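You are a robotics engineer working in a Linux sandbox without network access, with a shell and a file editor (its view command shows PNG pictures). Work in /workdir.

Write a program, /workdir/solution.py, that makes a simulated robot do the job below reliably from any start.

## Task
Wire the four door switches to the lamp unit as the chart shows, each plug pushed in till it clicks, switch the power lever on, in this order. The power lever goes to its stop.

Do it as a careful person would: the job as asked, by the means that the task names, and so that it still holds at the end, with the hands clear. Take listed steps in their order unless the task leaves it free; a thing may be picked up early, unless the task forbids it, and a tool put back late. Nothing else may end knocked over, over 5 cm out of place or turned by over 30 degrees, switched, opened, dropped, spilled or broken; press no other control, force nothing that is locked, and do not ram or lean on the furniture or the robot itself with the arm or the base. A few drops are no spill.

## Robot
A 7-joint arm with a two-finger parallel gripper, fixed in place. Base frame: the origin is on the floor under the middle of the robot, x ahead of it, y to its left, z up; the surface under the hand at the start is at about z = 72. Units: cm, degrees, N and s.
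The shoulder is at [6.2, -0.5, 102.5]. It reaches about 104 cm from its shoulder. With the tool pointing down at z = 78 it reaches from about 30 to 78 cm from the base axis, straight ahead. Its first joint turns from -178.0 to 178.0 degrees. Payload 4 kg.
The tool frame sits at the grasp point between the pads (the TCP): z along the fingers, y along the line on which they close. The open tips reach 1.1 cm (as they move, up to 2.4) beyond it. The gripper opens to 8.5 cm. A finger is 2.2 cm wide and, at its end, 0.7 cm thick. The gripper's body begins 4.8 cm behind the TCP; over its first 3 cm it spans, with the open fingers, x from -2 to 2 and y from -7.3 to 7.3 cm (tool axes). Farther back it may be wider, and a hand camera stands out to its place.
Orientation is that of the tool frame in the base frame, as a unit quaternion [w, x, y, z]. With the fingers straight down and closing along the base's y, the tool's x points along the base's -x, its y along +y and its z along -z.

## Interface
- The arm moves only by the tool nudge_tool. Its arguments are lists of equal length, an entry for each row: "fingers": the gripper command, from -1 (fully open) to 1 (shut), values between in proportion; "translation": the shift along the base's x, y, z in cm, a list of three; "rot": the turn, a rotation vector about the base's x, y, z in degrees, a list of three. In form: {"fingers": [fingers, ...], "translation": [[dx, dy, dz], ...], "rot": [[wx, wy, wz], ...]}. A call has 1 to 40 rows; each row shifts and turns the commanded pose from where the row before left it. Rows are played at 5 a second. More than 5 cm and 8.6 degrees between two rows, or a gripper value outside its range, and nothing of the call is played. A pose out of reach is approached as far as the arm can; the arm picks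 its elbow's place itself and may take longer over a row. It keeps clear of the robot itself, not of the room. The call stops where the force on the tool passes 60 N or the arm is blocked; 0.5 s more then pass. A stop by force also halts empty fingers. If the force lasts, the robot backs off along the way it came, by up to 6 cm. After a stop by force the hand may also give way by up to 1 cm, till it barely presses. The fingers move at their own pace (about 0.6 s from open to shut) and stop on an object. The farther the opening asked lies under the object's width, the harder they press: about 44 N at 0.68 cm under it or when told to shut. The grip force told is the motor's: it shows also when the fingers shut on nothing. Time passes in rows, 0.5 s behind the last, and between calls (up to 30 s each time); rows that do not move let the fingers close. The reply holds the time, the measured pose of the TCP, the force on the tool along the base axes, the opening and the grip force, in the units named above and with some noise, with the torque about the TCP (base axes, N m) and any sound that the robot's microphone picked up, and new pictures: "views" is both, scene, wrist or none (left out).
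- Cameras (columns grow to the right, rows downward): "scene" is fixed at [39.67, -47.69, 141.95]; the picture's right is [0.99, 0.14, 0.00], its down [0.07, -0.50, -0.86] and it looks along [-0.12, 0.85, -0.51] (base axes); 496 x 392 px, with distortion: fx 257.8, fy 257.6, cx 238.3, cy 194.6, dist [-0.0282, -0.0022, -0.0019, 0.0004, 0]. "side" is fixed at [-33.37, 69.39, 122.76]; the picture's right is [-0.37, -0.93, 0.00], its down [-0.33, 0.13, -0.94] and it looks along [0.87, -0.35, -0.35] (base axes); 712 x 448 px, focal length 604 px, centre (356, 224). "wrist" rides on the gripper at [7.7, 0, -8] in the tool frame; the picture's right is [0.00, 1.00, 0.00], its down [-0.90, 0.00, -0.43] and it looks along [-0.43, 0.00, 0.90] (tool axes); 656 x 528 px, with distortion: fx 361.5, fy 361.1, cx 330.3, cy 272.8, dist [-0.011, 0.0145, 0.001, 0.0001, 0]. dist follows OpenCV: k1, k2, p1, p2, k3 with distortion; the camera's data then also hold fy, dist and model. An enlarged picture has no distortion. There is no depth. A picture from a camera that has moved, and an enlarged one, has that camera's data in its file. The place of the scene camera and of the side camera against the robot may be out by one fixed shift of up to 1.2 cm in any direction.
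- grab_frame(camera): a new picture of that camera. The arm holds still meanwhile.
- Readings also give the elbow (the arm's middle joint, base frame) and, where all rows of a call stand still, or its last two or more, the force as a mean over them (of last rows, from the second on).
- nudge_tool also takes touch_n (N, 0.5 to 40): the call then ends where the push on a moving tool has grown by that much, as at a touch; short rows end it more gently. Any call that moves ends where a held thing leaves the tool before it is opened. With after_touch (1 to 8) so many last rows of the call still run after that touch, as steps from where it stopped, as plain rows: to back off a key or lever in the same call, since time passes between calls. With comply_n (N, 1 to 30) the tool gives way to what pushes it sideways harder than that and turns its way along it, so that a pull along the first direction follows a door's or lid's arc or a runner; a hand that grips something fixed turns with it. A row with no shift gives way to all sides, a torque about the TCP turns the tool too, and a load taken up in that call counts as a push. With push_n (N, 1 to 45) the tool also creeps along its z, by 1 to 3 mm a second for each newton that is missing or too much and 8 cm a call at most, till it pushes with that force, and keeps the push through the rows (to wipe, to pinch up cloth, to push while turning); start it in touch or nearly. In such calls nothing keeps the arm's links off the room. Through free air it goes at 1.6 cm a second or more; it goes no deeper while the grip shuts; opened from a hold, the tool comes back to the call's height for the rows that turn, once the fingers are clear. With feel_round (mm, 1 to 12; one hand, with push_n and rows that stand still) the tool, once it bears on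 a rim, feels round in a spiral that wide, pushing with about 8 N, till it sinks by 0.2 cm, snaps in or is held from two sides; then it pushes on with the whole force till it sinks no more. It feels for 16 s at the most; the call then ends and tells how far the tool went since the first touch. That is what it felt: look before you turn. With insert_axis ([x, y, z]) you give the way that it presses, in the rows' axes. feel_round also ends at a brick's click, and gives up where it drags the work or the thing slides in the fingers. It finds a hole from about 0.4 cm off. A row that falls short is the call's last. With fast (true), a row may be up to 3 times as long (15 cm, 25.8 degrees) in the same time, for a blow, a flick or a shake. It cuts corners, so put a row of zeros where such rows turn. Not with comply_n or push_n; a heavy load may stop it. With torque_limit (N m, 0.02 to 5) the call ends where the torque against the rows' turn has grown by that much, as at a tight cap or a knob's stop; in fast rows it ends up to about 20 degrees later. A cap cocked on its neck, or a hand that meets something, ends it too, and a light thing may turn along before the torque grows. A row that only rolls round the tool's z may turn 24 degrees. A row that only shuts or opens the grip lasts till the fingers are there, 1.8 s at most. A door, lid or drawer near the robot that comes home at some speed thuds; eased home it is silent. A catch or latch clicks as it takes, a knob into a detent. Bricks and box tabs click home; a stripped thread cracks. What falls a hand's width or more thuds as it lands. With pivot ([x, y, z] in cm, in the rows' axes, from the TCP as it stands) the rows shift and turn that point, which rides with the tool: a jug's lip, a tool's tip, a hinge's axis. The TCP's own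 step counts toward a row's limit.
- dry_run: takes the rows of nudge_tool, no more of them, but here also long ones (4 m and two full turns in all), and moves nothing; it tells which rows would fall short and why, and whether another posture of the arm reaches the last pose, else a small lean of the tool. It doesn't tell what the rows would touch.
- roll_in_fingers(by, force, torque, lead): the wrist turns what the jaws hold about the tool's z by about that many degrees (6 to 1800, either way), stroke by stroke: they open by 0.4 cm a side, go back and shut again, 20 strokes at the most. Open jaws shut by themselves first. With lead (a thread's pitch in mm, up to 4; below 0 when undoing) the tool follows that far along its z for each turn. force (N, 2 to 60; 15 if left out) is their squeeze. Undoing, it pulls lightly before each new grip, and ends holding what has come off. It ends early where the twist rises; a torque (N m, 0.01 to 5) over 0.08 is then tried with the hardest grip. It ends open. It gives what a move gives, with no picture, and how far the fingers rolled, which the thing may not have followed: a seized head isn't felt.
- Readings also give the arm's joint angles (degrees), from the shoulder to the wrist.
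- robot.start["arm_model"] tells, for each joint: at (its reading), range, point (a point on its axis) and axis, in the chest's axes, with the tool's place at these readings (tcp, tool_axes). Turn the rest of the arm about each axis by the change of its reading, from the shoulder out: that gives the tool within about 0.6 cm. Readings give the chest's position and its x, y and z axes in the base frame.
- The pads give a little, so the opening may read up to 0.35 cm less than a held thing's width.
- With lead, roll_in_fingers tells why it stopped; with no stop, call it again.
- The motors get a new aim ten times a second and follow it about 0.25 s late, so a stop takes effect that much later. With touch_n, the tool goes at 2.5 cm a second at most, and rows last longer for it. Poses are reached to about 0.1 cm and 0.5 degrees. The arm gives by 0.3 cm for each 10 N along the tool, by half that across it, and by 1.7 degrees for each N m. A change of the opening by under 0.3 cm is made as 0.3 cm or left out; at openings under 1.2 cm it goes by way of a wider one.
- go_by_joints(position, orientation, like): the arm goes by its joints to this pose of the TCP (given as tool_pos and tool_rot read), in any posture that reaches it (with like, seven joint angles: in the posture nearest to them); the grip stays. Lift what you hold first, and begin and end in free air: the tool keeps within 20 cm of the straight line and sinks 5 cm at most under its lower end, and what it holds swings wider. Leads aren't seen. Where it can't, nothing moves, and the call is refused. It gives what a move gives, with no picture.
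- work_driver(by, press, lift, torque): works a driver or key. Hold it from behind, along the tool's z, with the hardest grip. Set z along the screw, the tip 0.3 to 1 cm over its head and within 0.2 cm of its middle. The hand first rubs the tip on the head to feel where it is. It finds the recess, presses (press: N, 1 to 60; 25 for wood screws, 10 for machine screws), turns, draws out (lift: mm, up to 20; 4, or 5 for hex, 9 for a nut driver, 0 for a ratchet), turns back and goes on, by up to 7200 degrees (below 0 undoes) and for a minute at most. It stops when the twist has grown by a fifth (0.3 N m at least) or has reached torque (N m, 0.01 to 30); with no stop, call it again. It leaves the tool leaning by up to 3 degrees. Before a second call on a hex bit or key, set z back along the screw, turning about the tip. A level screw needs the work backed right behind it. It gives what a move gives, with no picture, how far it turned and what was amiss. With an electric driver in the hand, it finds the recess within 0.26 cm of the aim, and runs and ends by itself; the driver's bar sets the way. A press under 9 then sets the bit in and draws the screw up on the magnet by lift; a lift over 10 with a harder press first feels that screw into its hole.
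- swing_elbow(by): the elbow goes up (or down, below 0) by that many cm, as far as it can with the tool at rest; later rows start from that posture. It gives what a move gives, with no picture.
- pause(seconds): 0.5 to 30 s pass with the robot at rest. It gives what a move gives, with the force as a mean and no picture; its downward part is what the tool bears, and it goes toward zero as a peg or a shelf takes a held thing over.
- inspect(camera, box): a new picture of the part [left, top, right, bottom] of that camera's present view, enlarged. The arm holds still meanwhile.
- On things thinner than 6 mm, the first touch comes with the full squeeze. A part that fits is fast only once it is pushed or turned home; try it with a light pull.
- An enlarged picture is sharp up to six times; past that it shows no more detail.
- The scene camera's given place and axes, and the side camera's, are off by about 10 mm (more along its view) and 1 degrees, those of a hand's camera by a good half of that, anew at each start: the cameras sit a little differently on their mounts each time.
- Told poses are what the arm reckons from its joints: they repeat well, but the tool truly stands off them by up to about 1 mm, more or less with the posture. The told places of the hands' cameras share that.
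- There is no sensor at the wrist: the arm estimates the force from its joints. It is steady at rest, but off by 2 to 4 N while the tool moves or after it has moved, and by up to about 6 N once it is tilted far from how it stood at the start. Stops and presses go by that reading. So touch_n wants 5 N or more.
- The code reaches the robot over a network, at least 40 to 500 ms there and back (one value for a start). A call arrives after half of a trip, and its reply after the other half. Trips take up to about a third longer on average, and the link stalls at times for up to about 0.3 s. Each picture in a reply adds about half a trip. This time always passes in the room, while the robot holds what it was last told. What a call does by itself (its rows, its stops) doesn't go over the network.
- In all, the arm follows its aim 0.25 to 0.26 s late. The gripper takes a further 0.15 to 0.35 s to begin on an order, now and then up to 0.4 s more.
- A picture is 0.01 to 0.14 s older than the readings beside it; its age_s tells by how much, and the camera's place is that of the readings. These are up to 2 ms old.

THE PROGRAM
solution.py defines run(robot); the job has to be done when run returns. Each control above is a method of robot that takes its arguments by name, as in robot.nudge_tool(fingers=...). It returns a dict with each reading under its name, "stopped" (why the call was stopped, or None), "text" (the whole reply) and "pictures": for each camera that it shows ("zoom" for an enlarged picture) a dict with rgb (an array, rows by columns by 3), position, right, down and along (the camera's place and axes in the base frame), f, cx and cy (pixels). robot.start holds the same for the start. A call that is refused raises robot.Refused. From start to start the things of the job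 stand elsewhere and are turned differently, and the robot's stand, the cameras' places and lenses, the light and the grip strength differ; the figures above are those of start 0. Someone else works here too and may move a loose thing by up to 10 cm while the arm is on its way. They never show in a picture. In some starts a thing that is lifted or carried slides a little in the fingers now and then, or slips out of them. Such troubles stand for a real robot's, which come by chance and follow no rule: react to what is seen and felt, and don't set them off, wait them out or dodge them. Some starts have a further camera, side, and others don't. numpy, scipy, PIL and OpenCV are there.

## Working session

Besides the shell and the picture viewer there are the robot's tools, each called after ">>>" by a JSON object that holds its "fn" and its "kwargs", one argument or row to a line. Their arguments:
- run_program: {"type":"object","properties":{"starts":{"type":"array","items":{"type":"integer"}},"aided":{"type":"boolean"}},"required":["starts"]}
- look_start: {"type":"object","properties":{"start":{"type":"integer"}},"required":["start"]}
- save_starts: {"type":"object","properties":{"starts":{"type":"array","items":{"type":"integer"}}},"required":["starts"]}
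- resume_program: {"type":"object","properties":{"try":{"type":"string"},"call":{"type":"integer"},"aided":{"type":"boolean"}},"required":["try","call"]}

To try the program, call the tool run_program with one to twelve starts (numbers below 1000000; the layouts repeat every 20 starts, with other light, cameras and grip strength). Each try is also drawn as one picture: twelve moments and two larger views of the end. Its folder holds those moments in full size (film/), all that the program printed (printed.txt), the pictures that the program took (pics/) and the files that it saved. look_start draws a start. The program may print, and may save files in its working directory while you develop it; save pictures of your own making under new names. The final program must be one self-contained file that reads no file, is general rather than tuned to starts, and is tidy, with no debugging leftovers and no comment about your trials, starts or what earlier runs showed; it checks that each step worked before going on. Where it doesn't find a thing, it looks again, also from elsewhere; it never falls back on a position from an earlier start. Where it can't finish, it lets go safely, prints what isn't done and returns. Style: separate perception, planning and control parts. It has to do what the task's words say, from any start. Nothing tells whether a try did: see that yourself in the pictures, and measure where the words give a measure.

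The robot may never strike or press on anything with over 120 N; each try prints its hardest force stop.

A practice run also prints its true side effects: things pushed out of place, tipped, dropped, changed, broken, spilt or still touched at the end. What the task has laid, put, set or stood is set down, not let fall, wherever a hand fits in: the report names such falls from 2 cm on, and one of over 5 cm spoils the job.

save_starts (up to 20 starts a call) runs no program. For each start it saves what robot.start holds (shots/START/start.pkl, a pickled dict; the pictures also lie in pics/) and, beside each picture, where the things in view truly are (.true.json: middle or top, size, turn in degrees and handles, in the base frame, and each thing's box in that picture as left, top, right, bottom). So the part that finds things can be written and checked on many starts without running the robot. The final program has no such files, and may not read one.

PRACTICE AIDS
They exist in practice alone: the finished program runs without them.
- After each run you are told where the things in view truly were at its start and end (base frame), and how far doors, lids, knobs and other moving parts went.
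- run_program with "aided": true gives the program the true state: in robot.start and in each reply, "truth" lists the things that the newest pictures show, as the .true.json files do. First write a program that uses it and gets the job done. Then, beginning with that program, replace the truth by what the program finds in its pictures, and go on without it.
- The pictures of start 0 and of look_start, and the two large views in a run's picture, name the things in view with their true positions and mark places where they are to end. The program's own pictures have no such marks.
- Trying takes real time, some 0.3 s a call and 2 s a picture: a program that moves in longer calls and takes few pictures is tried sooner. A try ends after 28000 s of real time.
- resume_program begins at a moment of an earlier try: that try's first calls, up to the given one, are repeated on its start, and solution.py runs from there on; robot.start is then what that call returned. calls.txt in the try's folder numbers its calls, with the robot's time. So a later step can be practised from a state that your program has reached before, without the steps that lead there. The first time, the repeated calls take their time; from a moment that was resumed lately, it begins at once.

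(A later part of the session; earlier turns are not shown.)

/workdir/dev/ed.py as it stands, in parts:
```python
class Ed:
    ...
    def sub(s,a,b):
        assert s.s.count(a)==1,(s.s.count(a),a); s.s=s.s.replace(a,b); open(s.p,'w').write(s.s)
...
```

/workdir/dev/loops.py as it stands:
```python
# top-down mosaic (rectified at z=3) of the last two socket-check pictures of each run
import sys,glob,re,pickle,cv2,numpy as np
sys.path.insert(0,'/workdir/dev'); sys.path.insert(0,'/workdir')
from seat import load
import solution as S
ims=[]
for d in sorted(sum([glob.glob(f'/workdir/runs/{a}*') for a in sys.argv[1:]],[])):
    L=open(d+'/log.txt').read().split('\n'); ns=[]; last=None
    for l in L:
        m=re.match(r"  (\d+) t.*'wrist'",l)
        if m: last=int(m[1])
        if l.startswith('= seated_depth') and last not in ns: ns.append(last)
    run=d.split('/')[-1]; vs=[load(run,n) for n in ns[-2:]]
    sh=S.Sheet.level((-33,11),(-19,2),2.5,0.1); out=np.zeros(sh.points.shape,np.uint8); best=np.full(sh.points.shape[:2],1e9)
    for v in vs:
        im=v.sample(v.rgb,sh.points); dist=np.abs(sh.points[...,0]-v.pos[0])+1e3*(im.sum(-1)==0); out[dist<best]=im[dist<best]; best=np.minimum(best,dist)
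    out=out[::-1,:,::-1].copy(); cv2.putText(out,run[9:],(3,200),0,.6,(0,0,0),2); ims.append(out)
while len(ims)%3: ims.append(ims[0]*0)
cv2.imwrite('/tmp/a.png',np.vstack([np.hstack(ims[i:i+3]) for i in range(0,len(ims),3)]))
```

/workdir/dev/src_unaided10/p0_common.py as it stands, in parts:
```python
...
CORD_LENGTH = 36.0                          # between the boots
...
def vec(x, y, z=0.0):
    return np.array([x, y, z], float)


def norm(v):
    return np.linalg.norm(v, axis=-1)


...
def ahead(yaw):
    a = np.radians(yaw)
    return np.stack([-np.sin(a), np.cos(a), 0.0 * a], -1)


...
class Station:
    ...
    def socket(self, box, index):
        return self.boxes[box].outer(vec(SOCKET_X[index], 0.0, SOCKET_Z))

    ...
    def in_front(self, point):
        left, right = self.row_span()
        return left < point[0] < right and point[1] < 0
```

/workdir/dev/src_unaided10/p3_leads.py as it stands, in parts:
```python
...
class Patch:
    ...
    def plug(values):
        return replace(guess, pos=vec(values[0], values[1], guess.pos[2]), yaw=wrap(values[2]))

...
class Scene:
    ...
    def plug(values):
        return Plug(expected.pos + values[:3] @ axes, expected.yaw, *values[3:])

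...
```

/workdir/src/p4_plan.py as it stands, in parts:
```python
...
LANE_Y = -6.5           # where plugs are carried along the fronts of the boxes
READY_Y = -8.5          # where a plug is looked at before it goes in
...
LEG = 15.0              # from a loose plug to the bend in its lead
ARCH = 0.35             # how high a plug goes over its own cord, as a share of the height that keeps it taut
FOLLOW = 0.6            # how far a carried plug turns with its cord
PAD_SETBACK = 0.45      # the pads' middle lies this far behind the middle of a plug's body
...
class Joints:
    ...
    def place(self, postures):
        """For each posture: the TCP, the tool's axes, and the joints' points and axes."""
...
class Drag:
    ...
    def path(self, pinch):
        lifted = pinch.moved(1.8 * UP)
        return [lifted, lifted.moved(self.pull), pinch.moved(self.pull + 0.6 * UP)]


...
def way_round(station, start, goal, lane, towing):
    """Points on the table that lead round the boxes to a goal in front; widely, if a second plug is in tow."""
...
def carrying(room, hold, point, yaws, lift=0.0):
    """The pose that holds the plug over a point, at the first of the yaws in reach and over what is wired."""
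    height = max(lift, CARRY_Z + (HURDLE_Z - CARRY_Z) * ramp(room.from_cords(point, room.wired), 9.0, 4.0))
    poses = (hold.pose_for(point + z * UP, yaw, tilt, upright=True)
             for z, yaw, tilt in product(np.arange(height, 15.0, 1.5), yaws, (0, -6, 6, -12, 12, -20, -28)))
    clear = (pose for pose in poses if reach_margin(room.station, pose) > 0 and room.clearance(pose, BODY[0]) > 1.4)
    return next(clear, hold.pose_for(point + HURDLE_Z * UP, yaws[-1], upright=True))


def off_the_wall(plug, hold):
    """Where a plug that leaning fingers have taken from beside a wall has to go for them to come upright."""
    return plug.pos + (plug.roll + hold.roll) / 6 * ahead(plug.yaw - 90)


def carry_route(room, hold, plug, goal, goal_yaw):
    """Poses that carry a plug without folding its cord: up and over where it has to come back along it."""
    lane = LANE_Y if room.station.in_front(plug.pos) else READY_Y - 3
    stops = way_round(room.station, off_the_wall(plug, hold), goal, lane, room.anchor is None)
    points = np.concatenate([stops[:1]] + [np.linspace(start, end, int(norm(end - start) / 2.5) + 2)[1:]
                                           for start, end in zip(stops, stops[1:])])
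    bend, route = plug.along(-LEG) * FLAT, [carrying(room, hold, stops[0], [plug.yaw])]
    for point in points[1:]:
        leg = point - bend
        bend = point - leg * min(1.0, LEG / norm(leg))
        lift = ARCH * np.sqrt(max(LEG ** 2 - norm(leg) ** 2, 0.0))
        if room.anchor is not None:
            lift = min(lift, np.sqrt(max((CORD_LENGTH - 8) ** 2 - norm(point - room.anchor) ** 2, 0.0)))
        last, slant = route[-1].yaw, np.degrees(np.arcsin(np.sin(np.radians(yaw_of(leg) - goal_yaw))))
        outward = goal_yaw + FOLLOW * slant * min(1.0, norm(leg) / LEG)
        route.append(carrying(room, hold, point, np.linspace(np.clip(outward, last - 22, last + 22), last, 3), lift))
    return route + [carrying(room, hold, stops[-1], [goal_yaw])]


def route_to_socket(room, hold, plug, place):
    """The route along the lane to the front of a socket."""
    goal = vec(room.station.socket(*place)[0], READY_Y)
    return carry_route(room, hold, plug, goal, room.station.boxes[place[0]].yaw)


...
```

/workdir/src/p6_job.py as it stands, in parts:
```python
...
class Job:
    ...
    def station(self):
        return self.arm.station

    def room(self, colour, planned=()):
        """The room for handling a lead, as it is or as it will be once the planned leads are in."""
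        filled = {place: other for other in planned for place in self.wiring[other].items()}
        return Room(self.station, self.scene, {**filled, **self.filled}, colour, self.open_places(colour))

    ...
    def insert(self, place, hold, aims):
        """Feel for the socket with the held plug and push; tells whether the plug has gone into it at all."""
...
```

```bash
cd /workdir; sed -i 's/vs=\[load(run,n) for n in ns\[-2:\]\]/vs=[load(run,n)[0] for n in ns[-2:]]/' dev/loops.py; dev/build.sh; ls runs | tail -30; python3 dev/loops.py 046; cat src/p5_arm.py
```

```text
2178 solution.py
043_start1005
043_start1006
043_start1007
043_start1008
043_start1009
044_start141
044_start160
044_start163
044_start165
044_start170
044_start174
044_start176
044_start178
045_start141
046_start204
046_start208
046_start210
046_start211
046_start212
046_start213
046_start214
046_start215
046_start216
046_start217
046_start218
046_start219
047_start212
048_start212
049_start212
050_start212
# ======================================================================================
# Control: the arm
# ======================================================================================

OPEN, SHUT = 8.5, 0.0


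class Arm:
    """Moves the tool through poses of the bench frame and takes its pictures."""

    def __init__(self, robot):
        self.robot, self.station = robot, None
        self.reading = robot.start
        self.opening = OPEN
        self.last_shot = self.shot()
        self.joints = Joints(robot.start)
        self.clicked = False            # whether a plug was heard to go home
        self.popped = False             # whether one was heard to come out of its socket

    @property
    def tool_rot(self):
        return Rot.from_quat(np.roll(self.reading["tool_rot"], -1))

    @property
    def pose(self):
        frame = self.station.frame
        yaw, roll, pitch = (frame.rot.inv() * self.tool_rot * FINGERS_DOWN.inv()).as_euler("ZYX", degrees=True)
        return Pose(frame.inner(self.reading["tool_pos"]), yaw, pitch, roll)

    @property
    def width(self):
        return self.reading["grip_width"]

    @property
    def force(self):
        return self.station.frame.rot.inv().apply(self.reading.get("mean force", self.reading["ft_force"]))

    @property
    def stopped(self):
        return bool(self.reading["stopped"])

    @property
    def fell_short(self):
        """Whether the last move ended at the limit of the arm's reach or at the robot's own body."""
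        return any(words in self.reading["text"] for words in ("out of reach", "arm near the robot"))

    def heard(self, sound):
        return any(sound in line for line in self.reading["text"].splitlines() if line.startswith("heard"))

    def is_at(self, pose, within=0.5):
        return norm(self.pose.pos - pose.pos) < within and (pose.rot * self.pose.rot.inv()).magnitude() < 0.05

    def advance(self, start, yaw):
        """How far the tool has come from a pose along that yaw."""
        return (self.pose.pos - start.pos) @ ahead(yaw)

    def shot(self, picture=None):
        picture = self.reading["pictures"]["wrist"] if picture is None else picture
        return Shot(picture, np.array(self.reading["tool_pos"], float), self.tool_rot, self.width)

    def rows(self, path, step, turn=7.2):
        """Rows of (shift, turn) in the base frame that lead from the present pose through the path."""
        way, to_base = way_through(self.pose, path, step, turn), self.station.frame.rot
        return [(to_base.apply(b.pos - a.pos), to_base.apply((b.rot * a.rot.inv()).as_rotvec(degrees=True)))
                for a, b in zip(way, way[1:])]

    def play(self, rows, **options):
        for first in range(0, len(rows), 40):
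            shifts, turns = np.transpose(rows[first:first + 40], (1, 0, 2)).tolist()
            self.reading = self.robot.nudge_tool(fingers=[1 - 2 * self.opening / OPEN] * len(shifts),
                                                 translation=shifts, rot=turns, **options)
            self.clicked |= self.heard("snap")
            self.popped |= self.heard("pop")
            if self.stopped or self.fell_short:
                break

    def move(self, *path, step=4.0, **options):
        self.play(self.rows(path, step), **options)

    def shift(self, by, step, **options):
        """Shift the commanded pose, whatever load the tool is under."""
        count = int(norm(by) / step) + 1
        self.play([(self.station.frame.rot.apply(by) / count, np.zeros(3))] * count, **options)

    def push(self, way, length, force):
        """Push along a way until the force has grown by that much, and ease off."""
        start = self.pose.pos
        self.shift(length * way, 0.15, touch_n=force)
        unspent = length - (self.pose.pos - start) @ way
        if not self.stopped and unspent > 0.6:
            self.shift((0.4 - unspent) * way, 0.3)

    def rest(self, rows=1, **options):
        self.play([(np.zeros(3), np.zeros(3))] * rows, **options)

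    def settle(self, pose):
        """Close in on a pose. The corrections are damped, as the joints overshoot on tiny steps."""
        self.move(pose, step=1.0)
        for _ in range(2):
            if not self.is_at(pose, 0.06):
                self.play([(0.6 * shift, 0.6 * turn) for shift, turn in self.rows([pose], 1.0)])

    def grip(self, opening):
        self.opening = opening
        self.rest(3)

    def look(self):
        self.rest(views="wrist")
        self.last_shot = self.shot()
        return View(self.last_shot, self.station)

    def look_closely(self, point_in_tool, zoom):
        """An enlarged view around a point that rides with the tool."""
        shot = self.last_shot
        view = View(shot, self.station)
        pixel = view.project(self.station.frame.inner(shot.tool_pos + shot.tool_rot.apply(point_in_tool)))
        half = view.size / zoom / 2
        pixel = np.clip(pixel, half, view.size - half)
        reply = self.robot.inspect(camera="wrist", box=[int(edge) for edge in (*(pixel - half), *(pixel + half))])
        return View(self.shot(reply["pictures"]["zoom"]), self.station)

    def can_follow(self, path):
        """Whether the robot says that it can go over to the path and along it from its present posture."""
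        path = path[::1 + len(path) // 26] + path[-1:]
        shifts, turns = np.transpose(self.rows(overhead(self.pose, path[0]) + path, 99.0, 90.0), (1, 0, 2)).tolist()
        try:
            reply = self.robot.dry_run(fingers=[0] * len(shifts), translation=shifts, rot=turns)
        except self.robot.Refused:
            return True
        return "would fall short" not in reply

    def prepare(self, path):
        """Change the arm's posture if its joints could not follow the path; tells whether they can now."""
        def leeway(postures, start):
            return self.joints.leeway(postures, frame, way_through(start, overhead(start, path[0]) + path, 5.0, 15.0))

        frame, angles = self.station.frame, np.array([self.reading["joint angles"]], float)
        present = leeway(angles, self.pose)[0] if self.can_follow(path) else -np.inf
        if present > 10:
            return True
        home = Pose(vec(frame.inner(SHOULDER)[0], self.station.edge + 8, 36))
        postures = self.joints.postures(frame, home)
        room = leeway(postures, home)
        merit = np.minimum(room, 30) - 0.03 * norm(postures - angles)
        better = [postures[index] for index in np.argsort(-merit) if room[index] > max(present + 4, 0)]
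        if better:
            self.move(self.pose.at_height(max(self.pose.pos[2], TRAVEL_Z)), step=3.0)
            self.move(home)
        taken = []
        for posture in better[:40]:
            untried = len(taken) < 3 and all(norm(posture - other) > 60 for other in taken)
            if untried and self.take_posture(home, posture):
                if self.can_follow(path):
                    return True
                taken.append(posture)
        return self.can_follow(path)

    def take_posture(self, pose, angles):
        frame = self.station.frame
        try:
            self.reading = self.robot.go_by_joints(
                position=frame.outer(pose.pos).tolist(), like=angles.tolist(),
                orientation=np.roll((frame.rot * pose.rot).as_quat(), 1).tolist())
        except self.robot.Refused:
            return False
        return True

    def travel(self, goal, opening=OPEN, then=()):
        """Take the empty hand up, over and down to a pose, ready for the path to follow; tells whether it is."""
        if not self.prepare([goal, *then]) and then:
            return False
        raised, *rest = overhead(self.pose, goal)
        if not self.is_at(raised):
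            self.move(raised, step=3.0)
        self.opening = opening
        self.move(*rest)
        return self.is_at(goal)
```

```bash
cd /workdir; cat src/p0_common.py
```

```text
"""Wire four door switches to a lamp unit as the chart shows, then switch the power on.

Lengths are in cm, angles in degrees, forces in N. The work is done in the bench frame: its
origin is on the table under the middle of the lamp unit's front, x to the right, y away from
the robot, z up. A yaw is counted from +y, anticlockwise.
"""
from dataclasses import dataclass, field, replace
from functools import cached_property
from itertools import combinations, product

import cv2
import numpy as np
from scipy.ndimage import map_coordinates
from scipy.optimize import least_squares, linear_sum_assignment
from scipy.spatial.transform import Rotation as Rot

# ======================================================================================
# The parts' sizes, and geometry
# ======================================================================================

COLOURS = ("white", "red", "yellow", "green")
TABLE_Z = 72.0                              # rough height of the table in the base frame

BOX_SIZE = (16.8, 8.0, 7.2)                 # both boxes: width, depth, height
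SOCKET_X = np.array([-6.0, -2.0, 2.0, 6.0])
SOCKET_Z = 4.2
LAMP_ROW = (6.5, 7.6)                       # y and z of the four lamps on the lamp unit
SWITCH_ROW = (4.2, 8.0)                     # y and z of the four switches on the door box
LEVER_PIVOT = np.array([0.0, 2.33, 7.4])
LAMP_GREY = np.array([0.94, 1.0, 1.03])     # the lamp unit's colour in plain light
FITTINGS_TOP = 10.3                         # top of the lever and of the plungers

BODY = (1.6, 2.6, 1.3)                      # a plug's body: width, length, height
NOSE = (1.0, 1.2, 0.67)
BOOT_LENGTH = 0.85
NOSE_TIP = BODY[1] / 2 + NOSE[1]            # from the middle of the body
BOOT_END = BODY[1] / 2 + BOOT_LENGTH
CORD_LENGTH = 36.0                          # between the boots
CORD_RADIUS = 0.22
TAUT = 38.5                                 # between the middles of a lead's plugs when one draws the other
TRAIL = 8.6                                 # how far behind a level plug the other one hangs

CAMERA_PLACE = np.array([7.7, 0.0, -8.05])  # in the tool frame
CAMERA_AXIS = np.array([-0.429, 0.0, 0.9033])
SHOULDER = np.array([6.0, 0.0, 102.5])      # in the base frame
TOOL_LENGTH = 31.0                          # from the wrist's centre to the TCP

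UP = np.array([0.0, 0.0, 1.0])
FLAT = np.array([1.0, 1.0, 0.0])
FINGERS_DOWN = Rot.from_euler("ZY", [90, 180], degrees=True)


class GiveUp(Exception):
    """The job cannot go on."""


def vec(x, y, z=0.0):
    return np.array([x, y, z], float)


def norm(v):
    return np.linalg.norm(v, axis=-1)


def wrap(angle):
    return (angle + 180.0) % 360.0 - 180.0


def ahead(yaw):
    a = np.radians(yaw)
    return np.stack([-np.sin(a), np.cos(a), 0.0 * a], -1)


def yaw_of(direction):
    direction = np.asarray(direction)
    return np.degrees(np.arctan2(-direction[..., 0], direction[..., 1]))


def ramp(value, zero, one):
    return np.clip((value - zero) / (one - zero), 0.0, 1.0)


def attitude(yaw=0.0, pitch=0.0, roll=0.0):
    """Turn about z, then lean about the thing's own y (roll) and x (pitch, nose up)."""
    return Rot.from_euler("ZYX", [yaw, roll, pitch], degrees=True)


def corners(low, high):
    return np.array(list(product(*zip(low, high))), float)


@dataclass(frozen=True)
class Frame:
    """An upright frame, given in its parent."""
    origin: np.ndarray
    yaw: float

    @cached_property
    def rot(self):
        return attitude(self.yaw)

    def outer(self, points):
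        return np.asarray(points) @ self.rot.as_matrix().T + self.origin

    def inner(self, points):
        return (np.asarray(points) - self.origin) @ self.rot.as_matrix()


@dataclass(frozen=True)
class Pose:
    """A pose of the tool. With all angles zero the fingers point down, the camera on the robot's side."""
    pos: np.ndarray
    yaw: float = 0.0
    pitch: float = 0.0
    roll: float = 0.0

    @cached_property
    def rot(self):
        return attitude(self.yaw, self.pitch, self.roll) * FINGERS_DOWN

    def outer(self, points):
        return np.asarray(points) @ self.rot.as_matrix().T + self.pos

    def inner(self, points):
        return (np.asarray(points) - self.pos) @ self.rot.as_matrix()

    def moved(self, shift):
        return replace(self, pos=self.pos + shift)

    def at_height(self, z):
        return replace(self, pos=vec(self.pos[0], self.pos[1], z))


@dataclass(frozen=True)
class Plug:
    """A plug's pose: the middle of its body, and the way its nose points."""
    pos: np.ndarray
    yaw: float = 0.0
    pitch: float = 0.0
    roll: float = 0.0
    match: float = 0.0

    @cached_property
    def axes(self):
        return attitude(self.yaw, self.pitch, self.roll).as_matrix()

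    def along(self, distance):
        return self.pos + np.multiply.outer(distance, self.axes[:, 1])


def fingertip_reach(opening):
    """How far the fingertips stand beyond the TCP."""
    return 2.44 - 1.34 * (max(opening - 0.8, 0.0) / 7.7) ** 2


def finger_outline(opening):
    """One finger and its linkage as rows of (half-width in x, inner y, outer y, z), from the tip back."""
    y, tip = opening / 2, fingertip_reach(opening)
    return np.array([(1.1, y, y + 0.7, tip), (1.1, y, y + 1.4, tip - 1.8), (1.35, y, y + 1.6, tip - 3.7),
                     (1.95, y, y + 3.0, tip - 4.5), (1.95, y, y + 3.3, tip - 5.4),
                     (2.0, 0.0, 6.6 + opening / 12, -6.6), (2.0, 0.0, 6.6 + opening / 12, -7.8)])


@dataclass
class Station:
    """Where the fixed things stand. The boxes' frames are given in the bench frame."""
    frame: Frame
    boxes: dict = field(default_factory=dict)
    edge: float = 0.0                       # y of the table's front edge
    mount: np.ndarray = field(default_factory=lambda: np.zeros(6))   # the hand camera's mounting error
    tint: np.ndarray = field(default_factory=lambda: np.ones(3))     # the colour cast of its pictures

    def socket(self, box, index):
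        return self.boxes[box].outer(vec(SOCKET_X[index], 0.0, SOCKET_Z))

    def solids(self):
        """The boxes and their fittings as (low, high) corners."""
        width, depth, height = BOX_SIZE
        solids = []
        for name, box in self.boxes.items():
            half = 2.2 if name == "lamp" else 7.2
            for low, high in (((-width / 2, 0, 0), (width / 2, depth, height)),
                              ((-half, 1.4, height), (half, 4.4, FITTINGS_TOP))):
                points = box.outer(corners(low, high))
                solids.append((points.min(0), points.max(0)))
        return solids

    def row_span(self):
        """The x of the left and of the right end of the two boxes together."""
        xs = [box.origin[0] for box in self.boxes.values()]
        return min(xs) - BOX_SIZE[0] / 2, max(xs) + BOX_SIZE[0] / 2

    def beyond_row(self, x, allowance):
        """By how much more than the allowance x lies to either side of the boxes, where other work is kept."""
        left, right = self.row_span()
        return np.maximum(np.maximum(left - x, x - right) - allowance, 0.0)

    def in_front(self, point):
        left, right = self.row_span()
        return left < point[0] < right and point[1] < 0
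```

View /tmp/a.png

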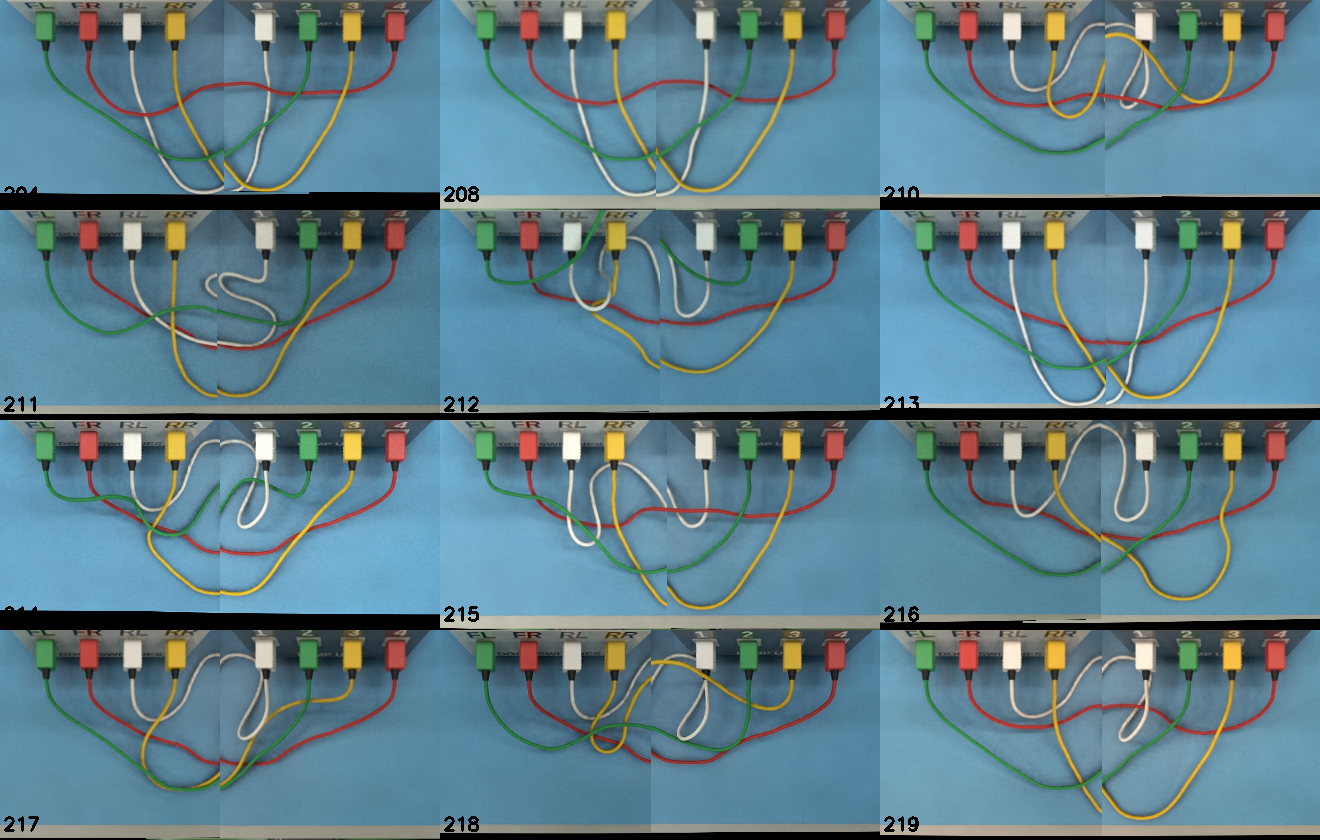

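```bash
cd /workdir; cat dev/debug.py; for s in 204 208 213 210 211 212 214 215 216 217 218 219; do echo "== $s"; grep -E "^= (plug_in|choose_layout|deliver)|^> (plug_in|choose)" runs/046_start$s/log.txt | head -6 | cut -c1-230; done
```

```text
# ---------------- development logging ----------------
import pickle as _pk, time as _time, traceback as _tb
np.set_printoptions(suppress=True,precision=2,linewidth=200)
_KNOWN=('t:','tool_pos','tool_rot','ft_force','moment','grip_w','grasp_f','joint angles','elbow','joints allow','chest','mean force','stops so')
class _D: cap=1200; n=0; job=None; truth=None; log=None
def _L(*a):
    if _D.log: print(*a,file=_D.log,flush=True)
def _tp(c=None):
    st=_D.job.station; out=''
    for t in _D.truth or []:
        if t['name'].endswith('plug') and (c is None or t['name'].startswith(c)):
            yaw=wrap(t['yaw']-st.frame.yaw); p=st.frame.inner(t['centre'])-0.6*ahead(yaw); out+=f" {t['name'][0]}{p} {yaw:.0f}/{t['tilt']}h{t['foot_top_z'][1]-t['foot_top_z'][0]:.1f}"
    return out
def _ST(st): return st and dict(frame=(st.frame.origin,st.frame.yaw),boxes={k:(b.origin,b.yaw) for k,b in st.boxes.items()},edge=st.edge,mount=st.mount,tint=st.tint)
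class _Rec:
    def __init__(s,r): s.r=r; s.start=r.start; s.Refused=r.Refused
    def __getattr__(s,name):
        f=getattr(s.r,name)
        def call(**kw):
            try: o=f(**kw)
            except s.Refused as e: _L('  REFUSED',name,e); raise
            if name=='dry_run':
                if 'would fall short' in o: _L('! DRY',o['text'][18:70].replace(' ','_'))
                return o
            _D.n+=1
            if _D.n==_D.cap: raise GiveUp('call cap')
            if o.get('truth'): _D.truth=o['truth']
            arm=_D.job.arm
            if o.get('pictures'): _pk.dump((o,arm.reading['text'],{k:v for k,v in arm.reading.items() if k!='pictures'},_ST(arm.station)),open(f'c{_D.n:03d}.pkl','wb'))
            extra=[l[:60].replace('the force on the tool changed by as much as','TOUCH') for l in o['text'].split('\n') if not l.startswith(_KNOWN)] if name!='inspect' else ''
            opt={k:v for k,v in kw.items() if k in('touch_n','push_n','feel_round','views')}
            if 'tool_pos' in o and arm.station:
                old=arm.reading; arm.reading=o; p=arm.pose; F=arm.force; arm.reading=old
                _L(f"  {_D.n} t{o['t']} {name[:5]}{len(kw.get('fingers',[]))} {p.pos} y{p.yaw:.0f} p{p.pitch:.1f} r{p.roll:.0f} F{np.round(F).astype(int)} w{o['grip_width']} g{o['grasp_force']:.0f} q{' '.join(str(round(q)) for q in o['joint angles'])}",opt or '',extra or '')
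            else: _L('  ',_D.n,name,extra)
            return o
        return call
def _short(x):
    if isinstance(x,Plug): return f'Plug({x.pos} y{x.yaw:.0f} p{x.pitch:.1f} r{x.roll:.0f} m{x.match:.2f})'
    if isinstance(x,Pose): return f'Pose({x.pos} y{x.yaw:.0f} p{x.pitch:.0f} r{x.roll:.0f})'
    if isinstance(x,Grasp): return f'Grasp({_short(x.pose)} o{x.opening})'
    if isinstance(x,Hold): return f'Hold({x.offset} p{x.pitch:.1f} r{x.roll:.0f})'
    if isinstance(x,Room): return x.colour
    if isinstance(x,Layout): return f'Layout({x.spot[:2]} t{x.twist})'
    if isinstance(x,Drag): return f'Drag({x.point} y{x.yaw:.0f} by {x.pull})'
    if isinstance(x,(list,tuple)): return '['+', '.join(map(_short,x[:4]))+']'
    if isinstance(x,np.ndarray): return str(x) if x.size<5 else f'arr{x.shape}'
    if isinstance(x,(float,np.floating)): return f'{x:.2f}'
    if isinstance(x,(str,int,bool,type(None),np.bool_)): return str(x)
    return ''
def _trace(owner,name,before=False):
    f=owner[name] if isinstance(owner,dict) else getattr(owner,name)
    def g(*a,**k):
        if before: _L('>',name,*[_short(x) for x in a])
        r=f(*a,**k); c=next((getattr(x,'colour',x) for x in a if isinstance(x,Room) or isinstance(x,str) and x in COLOURS),None)
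        _L('=',name,_short(r),('| true'+_tp(c)) if c and _D.truth else ''); return r
    if isinstance(owner,dict): owner[name]=g
    else: setattr(owner,name,g)
for _n in ('search','checked_hold','insert','lower_onto','pick','push_home','check_sockets','choose_layout'): _trace(Job,_n)
for _n in ('move_aside','plug_in','start_over','drag','put_down','lay_aside','lay_out_anew','carry'): _trace(Job,_n,True)
for _n in ('plan_grasp','plan_drag','refine_plug','between_fingers','locate_cord','calibrate','seated_depth','lever_lean','held_plug'): _trace(globals(),_n)
_prep=Arm.prepare
def _p(s,path):
    r=_prep(s,path)
    if not r: _L('! NOPOSTURE')
    return r
Arm.prepare=_p
_init=Job.__init__
def _i(s,r): _D.job=s; _init(s,r)
Job.__init__=_i
_run=run
def run(robot):
    _D.log=open('log.txt','w'); t=_time.time()
    try: _run(_Rec(robot))
    except Exception: _L(_tb.format_exc()); raise
    finally: print('real',round(_time.time()-t),'cpu',round(_time.process_time()))

def _resume(robot,run,n,filled=None):
    d=_pk.load(open(f'/workdir/runs/{run}/c{n:03d}.pkl','rb')); st=d[3]
    robot.start=dict(robot.start); robot.start.setdefault('pictures',{}).setdefault('wrist',d[0]['pictures'].get('wrist'))
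    job=Job(robot); job.arm.station=Station(Frame(*st['frame']),{k:Frame(*v) for k,v in st['boxes'].items()},st['edge'],st['mount'],st.get('tint',np.ones(3)))
    job.arm.opening=0 if robot.start['grasp_force']>5 else min(8.5,robot.start['grip_width']); job.arm.look()
    job.wiring={'green':{'door':0,'lamp':1},'red':{'door':1,'lamp':3},'white':{'door':2,'lamp':0},'yellow':{'door':3,'lamp':2}}
    job.scene=Scene.empty(job.station); job.filled=dict(filled or {}); return job
== 204
= choose_layout Layout([-35. -11.] t0) | true w[  5.01 -10.06   0.63] -98/90h1.3 w[  4.45 -14.59   0.63] -98/90h1.3
> plug_in  white Plug([  4.5  -14.61   0.65] y-96 p0.0 r0 m0.98) Grasp(Pose([  3.69 -14.53   2.71] y-96 p10 r0) o3.0) [lamp, 0] 
= plug_in True | true w[-29.67  -9.51   0.63] 59/90h1.3 w[-6.08 -1.21  4.23] 0/90h1.4
> plug_in  white Plug([-29.55  -9.51   0.65] y60 p0.0 r0 m0.97) Grasp(Pose([-28.84  -9.92   2.71] y60 p10 r0) o3.0) [door, 2] 
= plug_in True | true w[-20.08  -1.23   4.23] 0/90h1.4 w[-6.08 -1.21  4.23] 0/90h1.4
= choose_layout Layout([  7. -11.] t0) | true r[-36.8  -15.     0.63] 77/90h1.3 r[-32.85 -11.42   0.63] 59/90h1.3
== 208
= choose_layout Layout([ 10. -11.] t0) | true w[ 2.26 -8.13  0.61] -121/90h1.3 w[ -0.23 -12.02   0.61] -122/90h1.3
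> plug_in  white Plug([ 2.25 -8.21  0.65] y-120 p0.0 r0 m1.00) Grasp(Pose([ 1.54 -7.81  2.71] y-120 p10 r0) o3.0) [door, 2] 
= plug_in True | true w[-20.02  -1.24   4.21] 0/90h1.4 w[  4.81 -10.43   0.61] -71/90h1.3
> plug_in  white Plug([  4.8  -10.61   0.65] y-72 p0.0 r0 m0.99) Grasp(Pose([  4.02 -10.87   2.71] y-72 p10 r0) o3.0) [lamp, 0] 
= plug_in True | true w[-20.02  -1.24   4.21] 0/90h1.4 w[-6.02 -1.24  4.21] 0/89h1.4
= choose_layout Layout([  7. -11.] t0) | true r[-36.04 -12.99   0.81] 104/80h1.9 r[-31.05 -12.07   0.61] 163/90h1.3
== 213
= choose_layout Layout([ 11.01 -11.  ] t0) | true w[ 6.48 -8.07  0.51] -103/90h1.3 w[  5.49 -12.57   0.51] -103/90h1.3
> plug_in  white Plug([ 6.61 -7.96  0.65] y-104 p0.0 r0 m0.99) Grasp(Pose([ 5.82 -7.76  2.71] y-104 p10 r0) o3.0) [door, 2] 
= plug_in True | true w[-20.05  -1.35   4.11] 0/90h1.4 w[  5.71 -10.53   0.51] -68/90h1.3
> plug_in  white Plug([  5.86 -10.36   0.65] y-68 p0.0 r0 m0.99) Grasp(Pose([  5.1  -10.66   2.71] y-68 p10 r0) o3.0) [lamp, 0] 
= plug_in True | true w[-20.05  -1.35   4.11] 0/90h1.4 w[-6.05 -1.33  4.11] 0/90h1.4
= choose_layout Layout([  7.01 -11.  ] t0) | true r[-30.43 -11.11   0.51] 95/90h1.3 r[-30.84  -6.51   0.51] 95/90h1.3
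== 210
= choose_layout Layout([ 11. -11.] t0) | true w[ 9.51 -6.8   0.5 ] -50/90h1.3 w[ 12.47 -10.34   0.5 ] -50/90h1.3
> plug_in  white Plug([ 12.45 -10.31   0.65] y-48 p0.0 r0 m0.98) Grasp(Pose([ 11.84 -10.85   2.71] y-48 p10 r0) o3.0) [door, 2] 
= plug_in True | true w[  6.05 -10.76   0.5 ] -100/90h1.3 w[-20.01  -1.18   4.1 ] -0/90h1.4
> plug_in  white Plug([  6.   -10.76   0.65] y-100 p0.0 r0 m0.99) Grasp(Pose([  5.19 -10.62   2.71] y-100 p10 r0) o3.0) [lamp, 0] 
= plug_in True | true w[-6.01 -1.2   4.1 ] -0/90h1.4 w[-20.01  -1.18   4.1 ] -0/90h1.4
= choose_layout Layout([  7. -11.] t0) | true r[-35.92  -6.89   0.5 ] 73/90h1.3 r[-28.41  -6.89   0.5 ] 101/90h1.3
== 211
= choose_layout Layout([ 11.01 -11.  ] t0) | true w[  3.1  -11.14   0.62] -62/90h1.3 w[  4.11 -15.45   0.62] -77/90h1.3
> plug_in  white Plug([  4.06 -15.47   0.65] y-76 p0.0 r0 m0.98) Grasp(Pose([  2.67 -15.82   2.77] y-76 p25 r0) o2.3) [door, 2] 
= plug_in True | true w[ 6.14 -9.53  1.02] -82/90h2.0 w[-20.07  -1.23   4.22] 0/89h1.4
= choose_layout Layout([-35. -11.] t0) | true w[ 6.14 -9.53  1.02] -82/90h2.0 w[-20.07  -1.23   4.22] 0/89h1.4
> plug_in  white Plug([-29.54 -10.67   0.65] y92 p0.0 r0 m0.99) Grasp(Pose([-28.72 -10.65   2.71] y92 p10 r0) o3.0) [door, 2] 
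= plug_in True | true w[-20.07  -1.23   4.22] 0/90h1.4 w[-6.07 -1.22  4.22] 0/90h1.4
== 212
= choose_layout Layout([ 10.99 -11.  ] t0) | true w[10.41 -6.29  0.44] -96/90h1.3 w[  9.92 -10.89   0.44] -96/90h1.3
> plug_in  white Plug([ 10.04 -10.74   0.65] y-96 p0.0 r0 m0.99) Grasp(Pose([  9.23 -10.65   2.71] y-96 p10 r0) o3.0) [door, 2] 
= plug_in True | true w[  5.89 -10.63   0.44] -101/90h1.3 w[-20.11  -1.46   4.04] 0/88h1.5
> plug_in  white Plug([  5.99 -10.44   0.65] y-100 p0.0 r0 m0.99) Grasp(Pose([  5.19 -10.29   2.71] y-100 p10 r0) o3.0) [lamp, 0] 
= plug_in True | true w[-6.04 -1.38  4.04] 0/90h1.4 w[-20.11  -1.46   4.04] 0/89h1.4
= choose_layout Layout([  6.99 -11.  ] t0) | true r[-28.15 -10.35   0.44] 103/90h1.3 r[-29.14  -5.82   0.44] 103/90h1.3
== 214
= choose_layout Layout([ 10.99 -11.  ] t0) | true w[14.68 -7.16  0.56] -98/90h1.3 w[ 14.04 -11.76   0.56] -98/90h1.3
> plug_in  white Plug([ 14.09 -11.66   0.65] y-100 p0.0 r0 m0.97) Grasp(Pose([ 13.29 -11.52   2.71] y-100 p10 r0) o3.0) [door, 2] 
= plug_in True | true w[  5.94 -10.14   0.56] -111/90h1.3 w[-19.95  -1.35   4.16] 0/90h1.4
> plug_in  white Plug([  5.99 -10.01   0.65] y-112 p0.0 r0 m0.97) Grasp(Pose([ 5.24 -9.7   2.71] y-112 p10 r0) o3.0) [lamp, 0] 
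= plug_in True | true w[-5.95 -1.35  4.16] 0/90h1.4 w[-19.95  -1.35   4.16] 0/90h1.4
= choose_layout Layout([  6.99 -11.  ] t0) | true r[-34.92 -16.07   0.56] 73/90h1.3 r[-33.65 -11.68   0.56] 73/90h1.3
== 215
= choose_layout Layout([ 11.02 -11.  ] t0) | true w[-0.71 -3.02  0.6 ] -53/90h1.3 w[ 2.13 -6.69  0.6 ] -53/90h1.3
> plug_in  white Plug([ 2.12 -6.65  0.65] y-52 p0.0 r0 m0.98) Grasp(Pose([ 1.48 -7.15  2.71] y-52 p10 r0) o3.0) [door, 2] 
= plug_in True | true w[  7.06 -12.88   0.7 ] -106/89h1.3 w[-20.03  -1.31   4.2 ] 0/90h1.4
> plug_in  white Plug([  7.22 -12.8    0.65] y-108 p0.0 r0 m0.98) Grasp(Pose([  6.44 -12.55   2.71] y-108 p10 r0) o3.0) [lamp, 0] 
= plug_in True | true w[-6.03 -1.29  4.2 ] 0/90h1.3 w[-20.03  -1.31   4.2 ] 0/90h1.4
= choose_layout Layout([  7.02 -11.  ] t0) | true r[-22.74  -8.99   0.6 ] -96/90h1.3 r[-18.12  -7.46   0.8 ] -122/90h1.6
== 216
= choose_layout Layout([  9.01 -11.  ] t0) | true w[ 1.73 -9.44  0.54] -70/90h1.3 w[  3.28 -13.82   0.54] -70/90h1.3
> plug_in  white Plug([  3.31 -13.77   0.65] y-68 p0.0 r0 m0.98) Grasp(Pose([  2.55 -14.08   2.71] y-68 p10 r0) o3.0) [door, 2] 
= plug_in True | true w[  4.27 -10.59   0.54] -109/90h1.3 w[-20.11  -1.25   4.14] -0/90h1.4
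> plug_in  white Plug([  4.51 -10.62   0.65] y-108 p0.0 r0 m0.99) Grasp(Pose([  3.73 -10.37   2.71] y-108 p10 r0) o3.0) [lamp, 0] 
= plug_in True | true w[-6.11 -1.26  4.14] -0/90h1.4 w[-20.11  -1.25   4.14] -0/90h1.4
= choose_layout Layout([  7.01 -11.  ] t0) | true r[-26.41  -8.44   0.54] 108/90h1.3 r[-27.81  -4.06   0.54] 108/90h1.3
== 217
= choose_layout Layout([ 11.01 -11.  ] t0) | true w[ 8.27 -5.78  0.51] -88/90h1.3 w[  8.4  -10.31   0.51] -88/90h1.3
> plug_in  white Plug([  8.41 -10.33   0.65] y-88 p0.0 r0 m0.97) Grasp(Pose([  7.6  -10.36   2.71] y-88 p10 r0) o3.0) [door, 2] 
= plug_in True | true w[  6.08 -10.24   0.51] -101/90h1.3 w[-19.97  -1.22   4.11] -0/90h1.4
> plug_in  white Plug([  6.16 -10.18   0.65] y-100 p0.0 r0 m0.99) Grasp(Pose([  5.36 -10.04   2.71] y-100 p10 r0) o3.0) [lamp, 0] 
= plug_in True | true w[-5.97 -1.24  4.11] -0/90h1.4 w[-19.97  -1.22   4.11] -0/90h1.4
= choose_layout Layout([  7.01 -11.  ] t0) | true r[-29.95 -13.72   0.51] 122/90h1.3 r[-32.42  -9.83   0.51] 122/90h1.3
== 218
= choose_layout Layout([ 11. -11.] t0) | true w[-3.29 -6.06  0.4 ] -59/90h1.3 w[-0.94 -9.93  0.4 ] -59/90h1.3
> plug_in  white Plug([-0.9  -9.86  0.65] y-60 p0.0 r0 m0.97) Grasp(Pose([ -1.61 -10.26   2.71] y-60 p10 r0) o3.0) [door, 2] 
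= plug_in True | true w[  5.99 -10.55   0.4 ] -100/90h1.3 w[-20.05  -1.47   4.  ] 0/89h1.4
> plug_in  white Plug([  5.85 -10.46   0.65] y-100 p0.0 r0 m0.95) Grasp(Pose([  5.05 -10.31   2.71] y-100 p10 r0) o3.0) [lamp, 0] 
= plug_in True | true w[-6.05 -1.41  4.  ] 0/88h1.5 w[-20.05  -1.47   4.  ] 0/89h1.4
= choose_layout Layout([  7. -11.] t0) | true r[-24.2  -15.51   0.4 ] 120/90h1.3 r[-26.48 -11.56   0.4 ] 120/90h1.3
== 219
= choose_layout Layout([ 10.99 -12.  ] t0) | true w[ 7.56 -6.76  0.55] -84/90h1.3 w[  4.87 -12.28   0.55] -83/90h1.3
> plug_in  white Plug([  4.79 -12.27   0.65] y-84 p0.0 r0 m0.99) Grasp(Pose([  3.98 -12.35   2.71] y-84 p10 r0) o3.0) [door, 2] 
= plug_in True | true w[  5.93 -11.36   0.75] -118/83h1.8 w[-19.91  -1.28   4.15] -0/90h1.4
> plug_in  white Plug([  5.99 -11.37   0.65] y-120 p0.0 r0 m0.99) Grasp(Pose([  5.28 -10.96   2.71] y-120 p10 r0) o3.0) [lamp, 0] 
= plug_in True | true w[-5.91 -1.28  4.15] -0/90h1.4 w[-19.91  -1.28   4.15] -0/90h1.4
= choose_layout Layout([-27. -11.] t0) | true r[-13.52 -11.52   0.55] 95/90h1.3 r[-12.26  -7.06   0.55] 102/90h1.3
```

```bash
cd /workdir; cp -r src dev/src_pre_loop; cat > /tmp/e.py <<'EOF'
import sys; sys.path.insert(0,'/workdir/dev')
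from ed import Ed
e=Ed('src/p4_plan.py')
e.sub('''FOLLOW = 0.6 ''','''LOOP = 0.8              # the same for a plug whose lead is in a socket at its other end
FOLLOW = 0.6 ''')
e.sub('''product(np.arange(height, 15.0, 1.5), yaws,''','''product(np.arange(height, max(15.0, height + 3), 1.5), yaws,''')
e.sub('''def carry_route(room, hold, plug, goal, goal_yaw):
    """Poses that carry a plug without folding its cord: up and over where it has to come back along it."""
    lane = LANE_Y if room.station.in_front(plug.pos) else READY_Y - 3
    stops = way_round(room.station, off_the_wall(plug, hold), goal, lane, room.anchor is None)
''','''def headroom(fixed, point, length):
    """How high over a point that length of cord reaches from a fixed point."""
    return np.sqrt(max(length ** 2 - norm(point - fixed) ** 2, 0.0))


def carry_route(room, hold, plug, goal, goal_yaw):
    """Poses that carry a plug without folding its cord: up and over where it has to come back along it."""
    towing = room.anchor is None
    lane = LANE_Y if towing and room.station.in_front(plug.pos) else READY_Y - 3
    stops = way_round(room.station, off_the_wall(plug, hold), goal, lane, towing)
''')
e.sub('''        lift = ARCH * np.sqrt(max(LEG ** 2 - norm(leg) ** 2, 0.0))
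        if room.anchor is not None:
            lift = min(lift, np.sqrt(max((CORD_LENGTH - 8) ** 2 - norm(point - room.anchor) ** 2, 0.0)))
''','''        lift = ARCH * headroom(bend, point, LEG) if towing else LOOP * headroom(room.anchor, point, FREE_LENGTH)
''')
e.sub('''    """The route along the lane to the front of a socket."""
    goal = vec(room.station.socket(*place)[0], READY_Y)
    return carry_route(room, hold, plug, goal, room.station.boxes[place[0]].yaw)
''','''    """The route of a lead's second plug. It lifts the slack and lays it down outwards, clear of the sockets."""
    goal, yaw = vec(room.station.socket(*place)[0], READY_Y), room.station.boxes[place[0]].yaw
    outside = goal - 0.25 * headroom(room.anchor, goal, FREE_LENGTH) * ahead(yaw)
    return carry_route(room, hold, plug, outside, yaw) + [carrying(room, hold, goal, [yaw])]
''')
e.sub('''ARCH = 0.35 ''','''FREE_LENGTH = 28.0      # of a cord between the bends at its two plugs
ARCH = 0.35 ''')
EOF
cat dev/ed.py; python3 /tmp/e.py; diff dev/src_pre_loop/p4_plan.py src/p4_plan.py; dev/build.sh
```

```text
class Ed:
    def __init__(s,p): s.p='/workdir/'+p; s.s=open(s.p).read()
    def sub(s,a,b):
        assert s.s.count(a)==1,(s.s.count(a),a); s.s=s.s.replace(a,b); open(s.p,'w').write(s.s)
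    def between(s,a,b,new):
        i=s.s.index(a); j=s.s.index(b,i) if b else len(s.s); s.s=s.s[:i]+new+s.s[j:]; open(s.p,'w').write(s.s)
11a12
> FREE_LENGTH = 28.0      # of a cord between the bends at its two plugs
12a14
> LOOP = 0.8              # the same for a plug whose lead is in a socket at its other end
421c423
<              for z, yaw, tilt in product(np.arange(height, 15.0, 1.5), yaws, (0, -6, 6, -12, 12, -20, -28)))
---
>              for z, yaw, tilt in product(np.arange(height, max(15.0, height + 3), 1.5), yaws, (0, -6, 6, -12, 12, -20, -28)))
430a433,437
> def headroom(fixed, point, length):
>     """How high over a point that length of cord reaches from a fixed point."""
>     return np.sqrt(max(length ** 2 - norm(point - fixed) ** 2, 0.0))
> 
> 
433,434c440,442
<     lane = LANE_Y if room.station.in_front(plug.pos) else READY_Y - 3
<     stops = way_round(room.station, off_the_wall(plug, hold), goal, lane, room.anchor is None)
---
>     towing = room.anchor is None
>     lane = LANE_Y if towing and room.station.in_front(plug.pos) else READY_Y - 3
>     stops = way_round(room.station, off_the_wall(plug, hold), goal, lane, towing)
441,443c449
<         lift = ARCH * np.sqrt(max(LEG ** 2 - norm(leg) ** 2, 0.0))
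<         if room.anchor is not None:
<             lift = min(lift, np.sqrt(max((CORD_LENGTH - 8) ** 2 - norm(point - room.anchor) ** 2, 0.0)))
---
>         lift = ARCH * headroom(bend, point, LEG) if towing else LOOP * headroom(room.anchor, point, FREE_LENGTH)
451,453c457,460
<     """The route along the lane to the front of a socket."""
<     goal = vec(room.station.socket(*place)[0], READY_Y)
<     return carry_route(room, hold, plug, goal, room.station.boxes[place[0]].yaw)
---
>     """The route of a lead's second plug. It lifts the slack and lays it down outwards, clear of the sockets."""
>     goal, yaw = vec(room.station.socket(*place)[0], READY_Y), room.station.boxes[place[0]].yaw
>     outside = goal - 0.25 * headroom(room.anchor, goal, FREE_LENGTH) * ahead(yaw)
>     return carry_route(room, hold, plug, outside, yaw) + [carrying(room, hold, goal, [yaw])]
2185 solution.py
```

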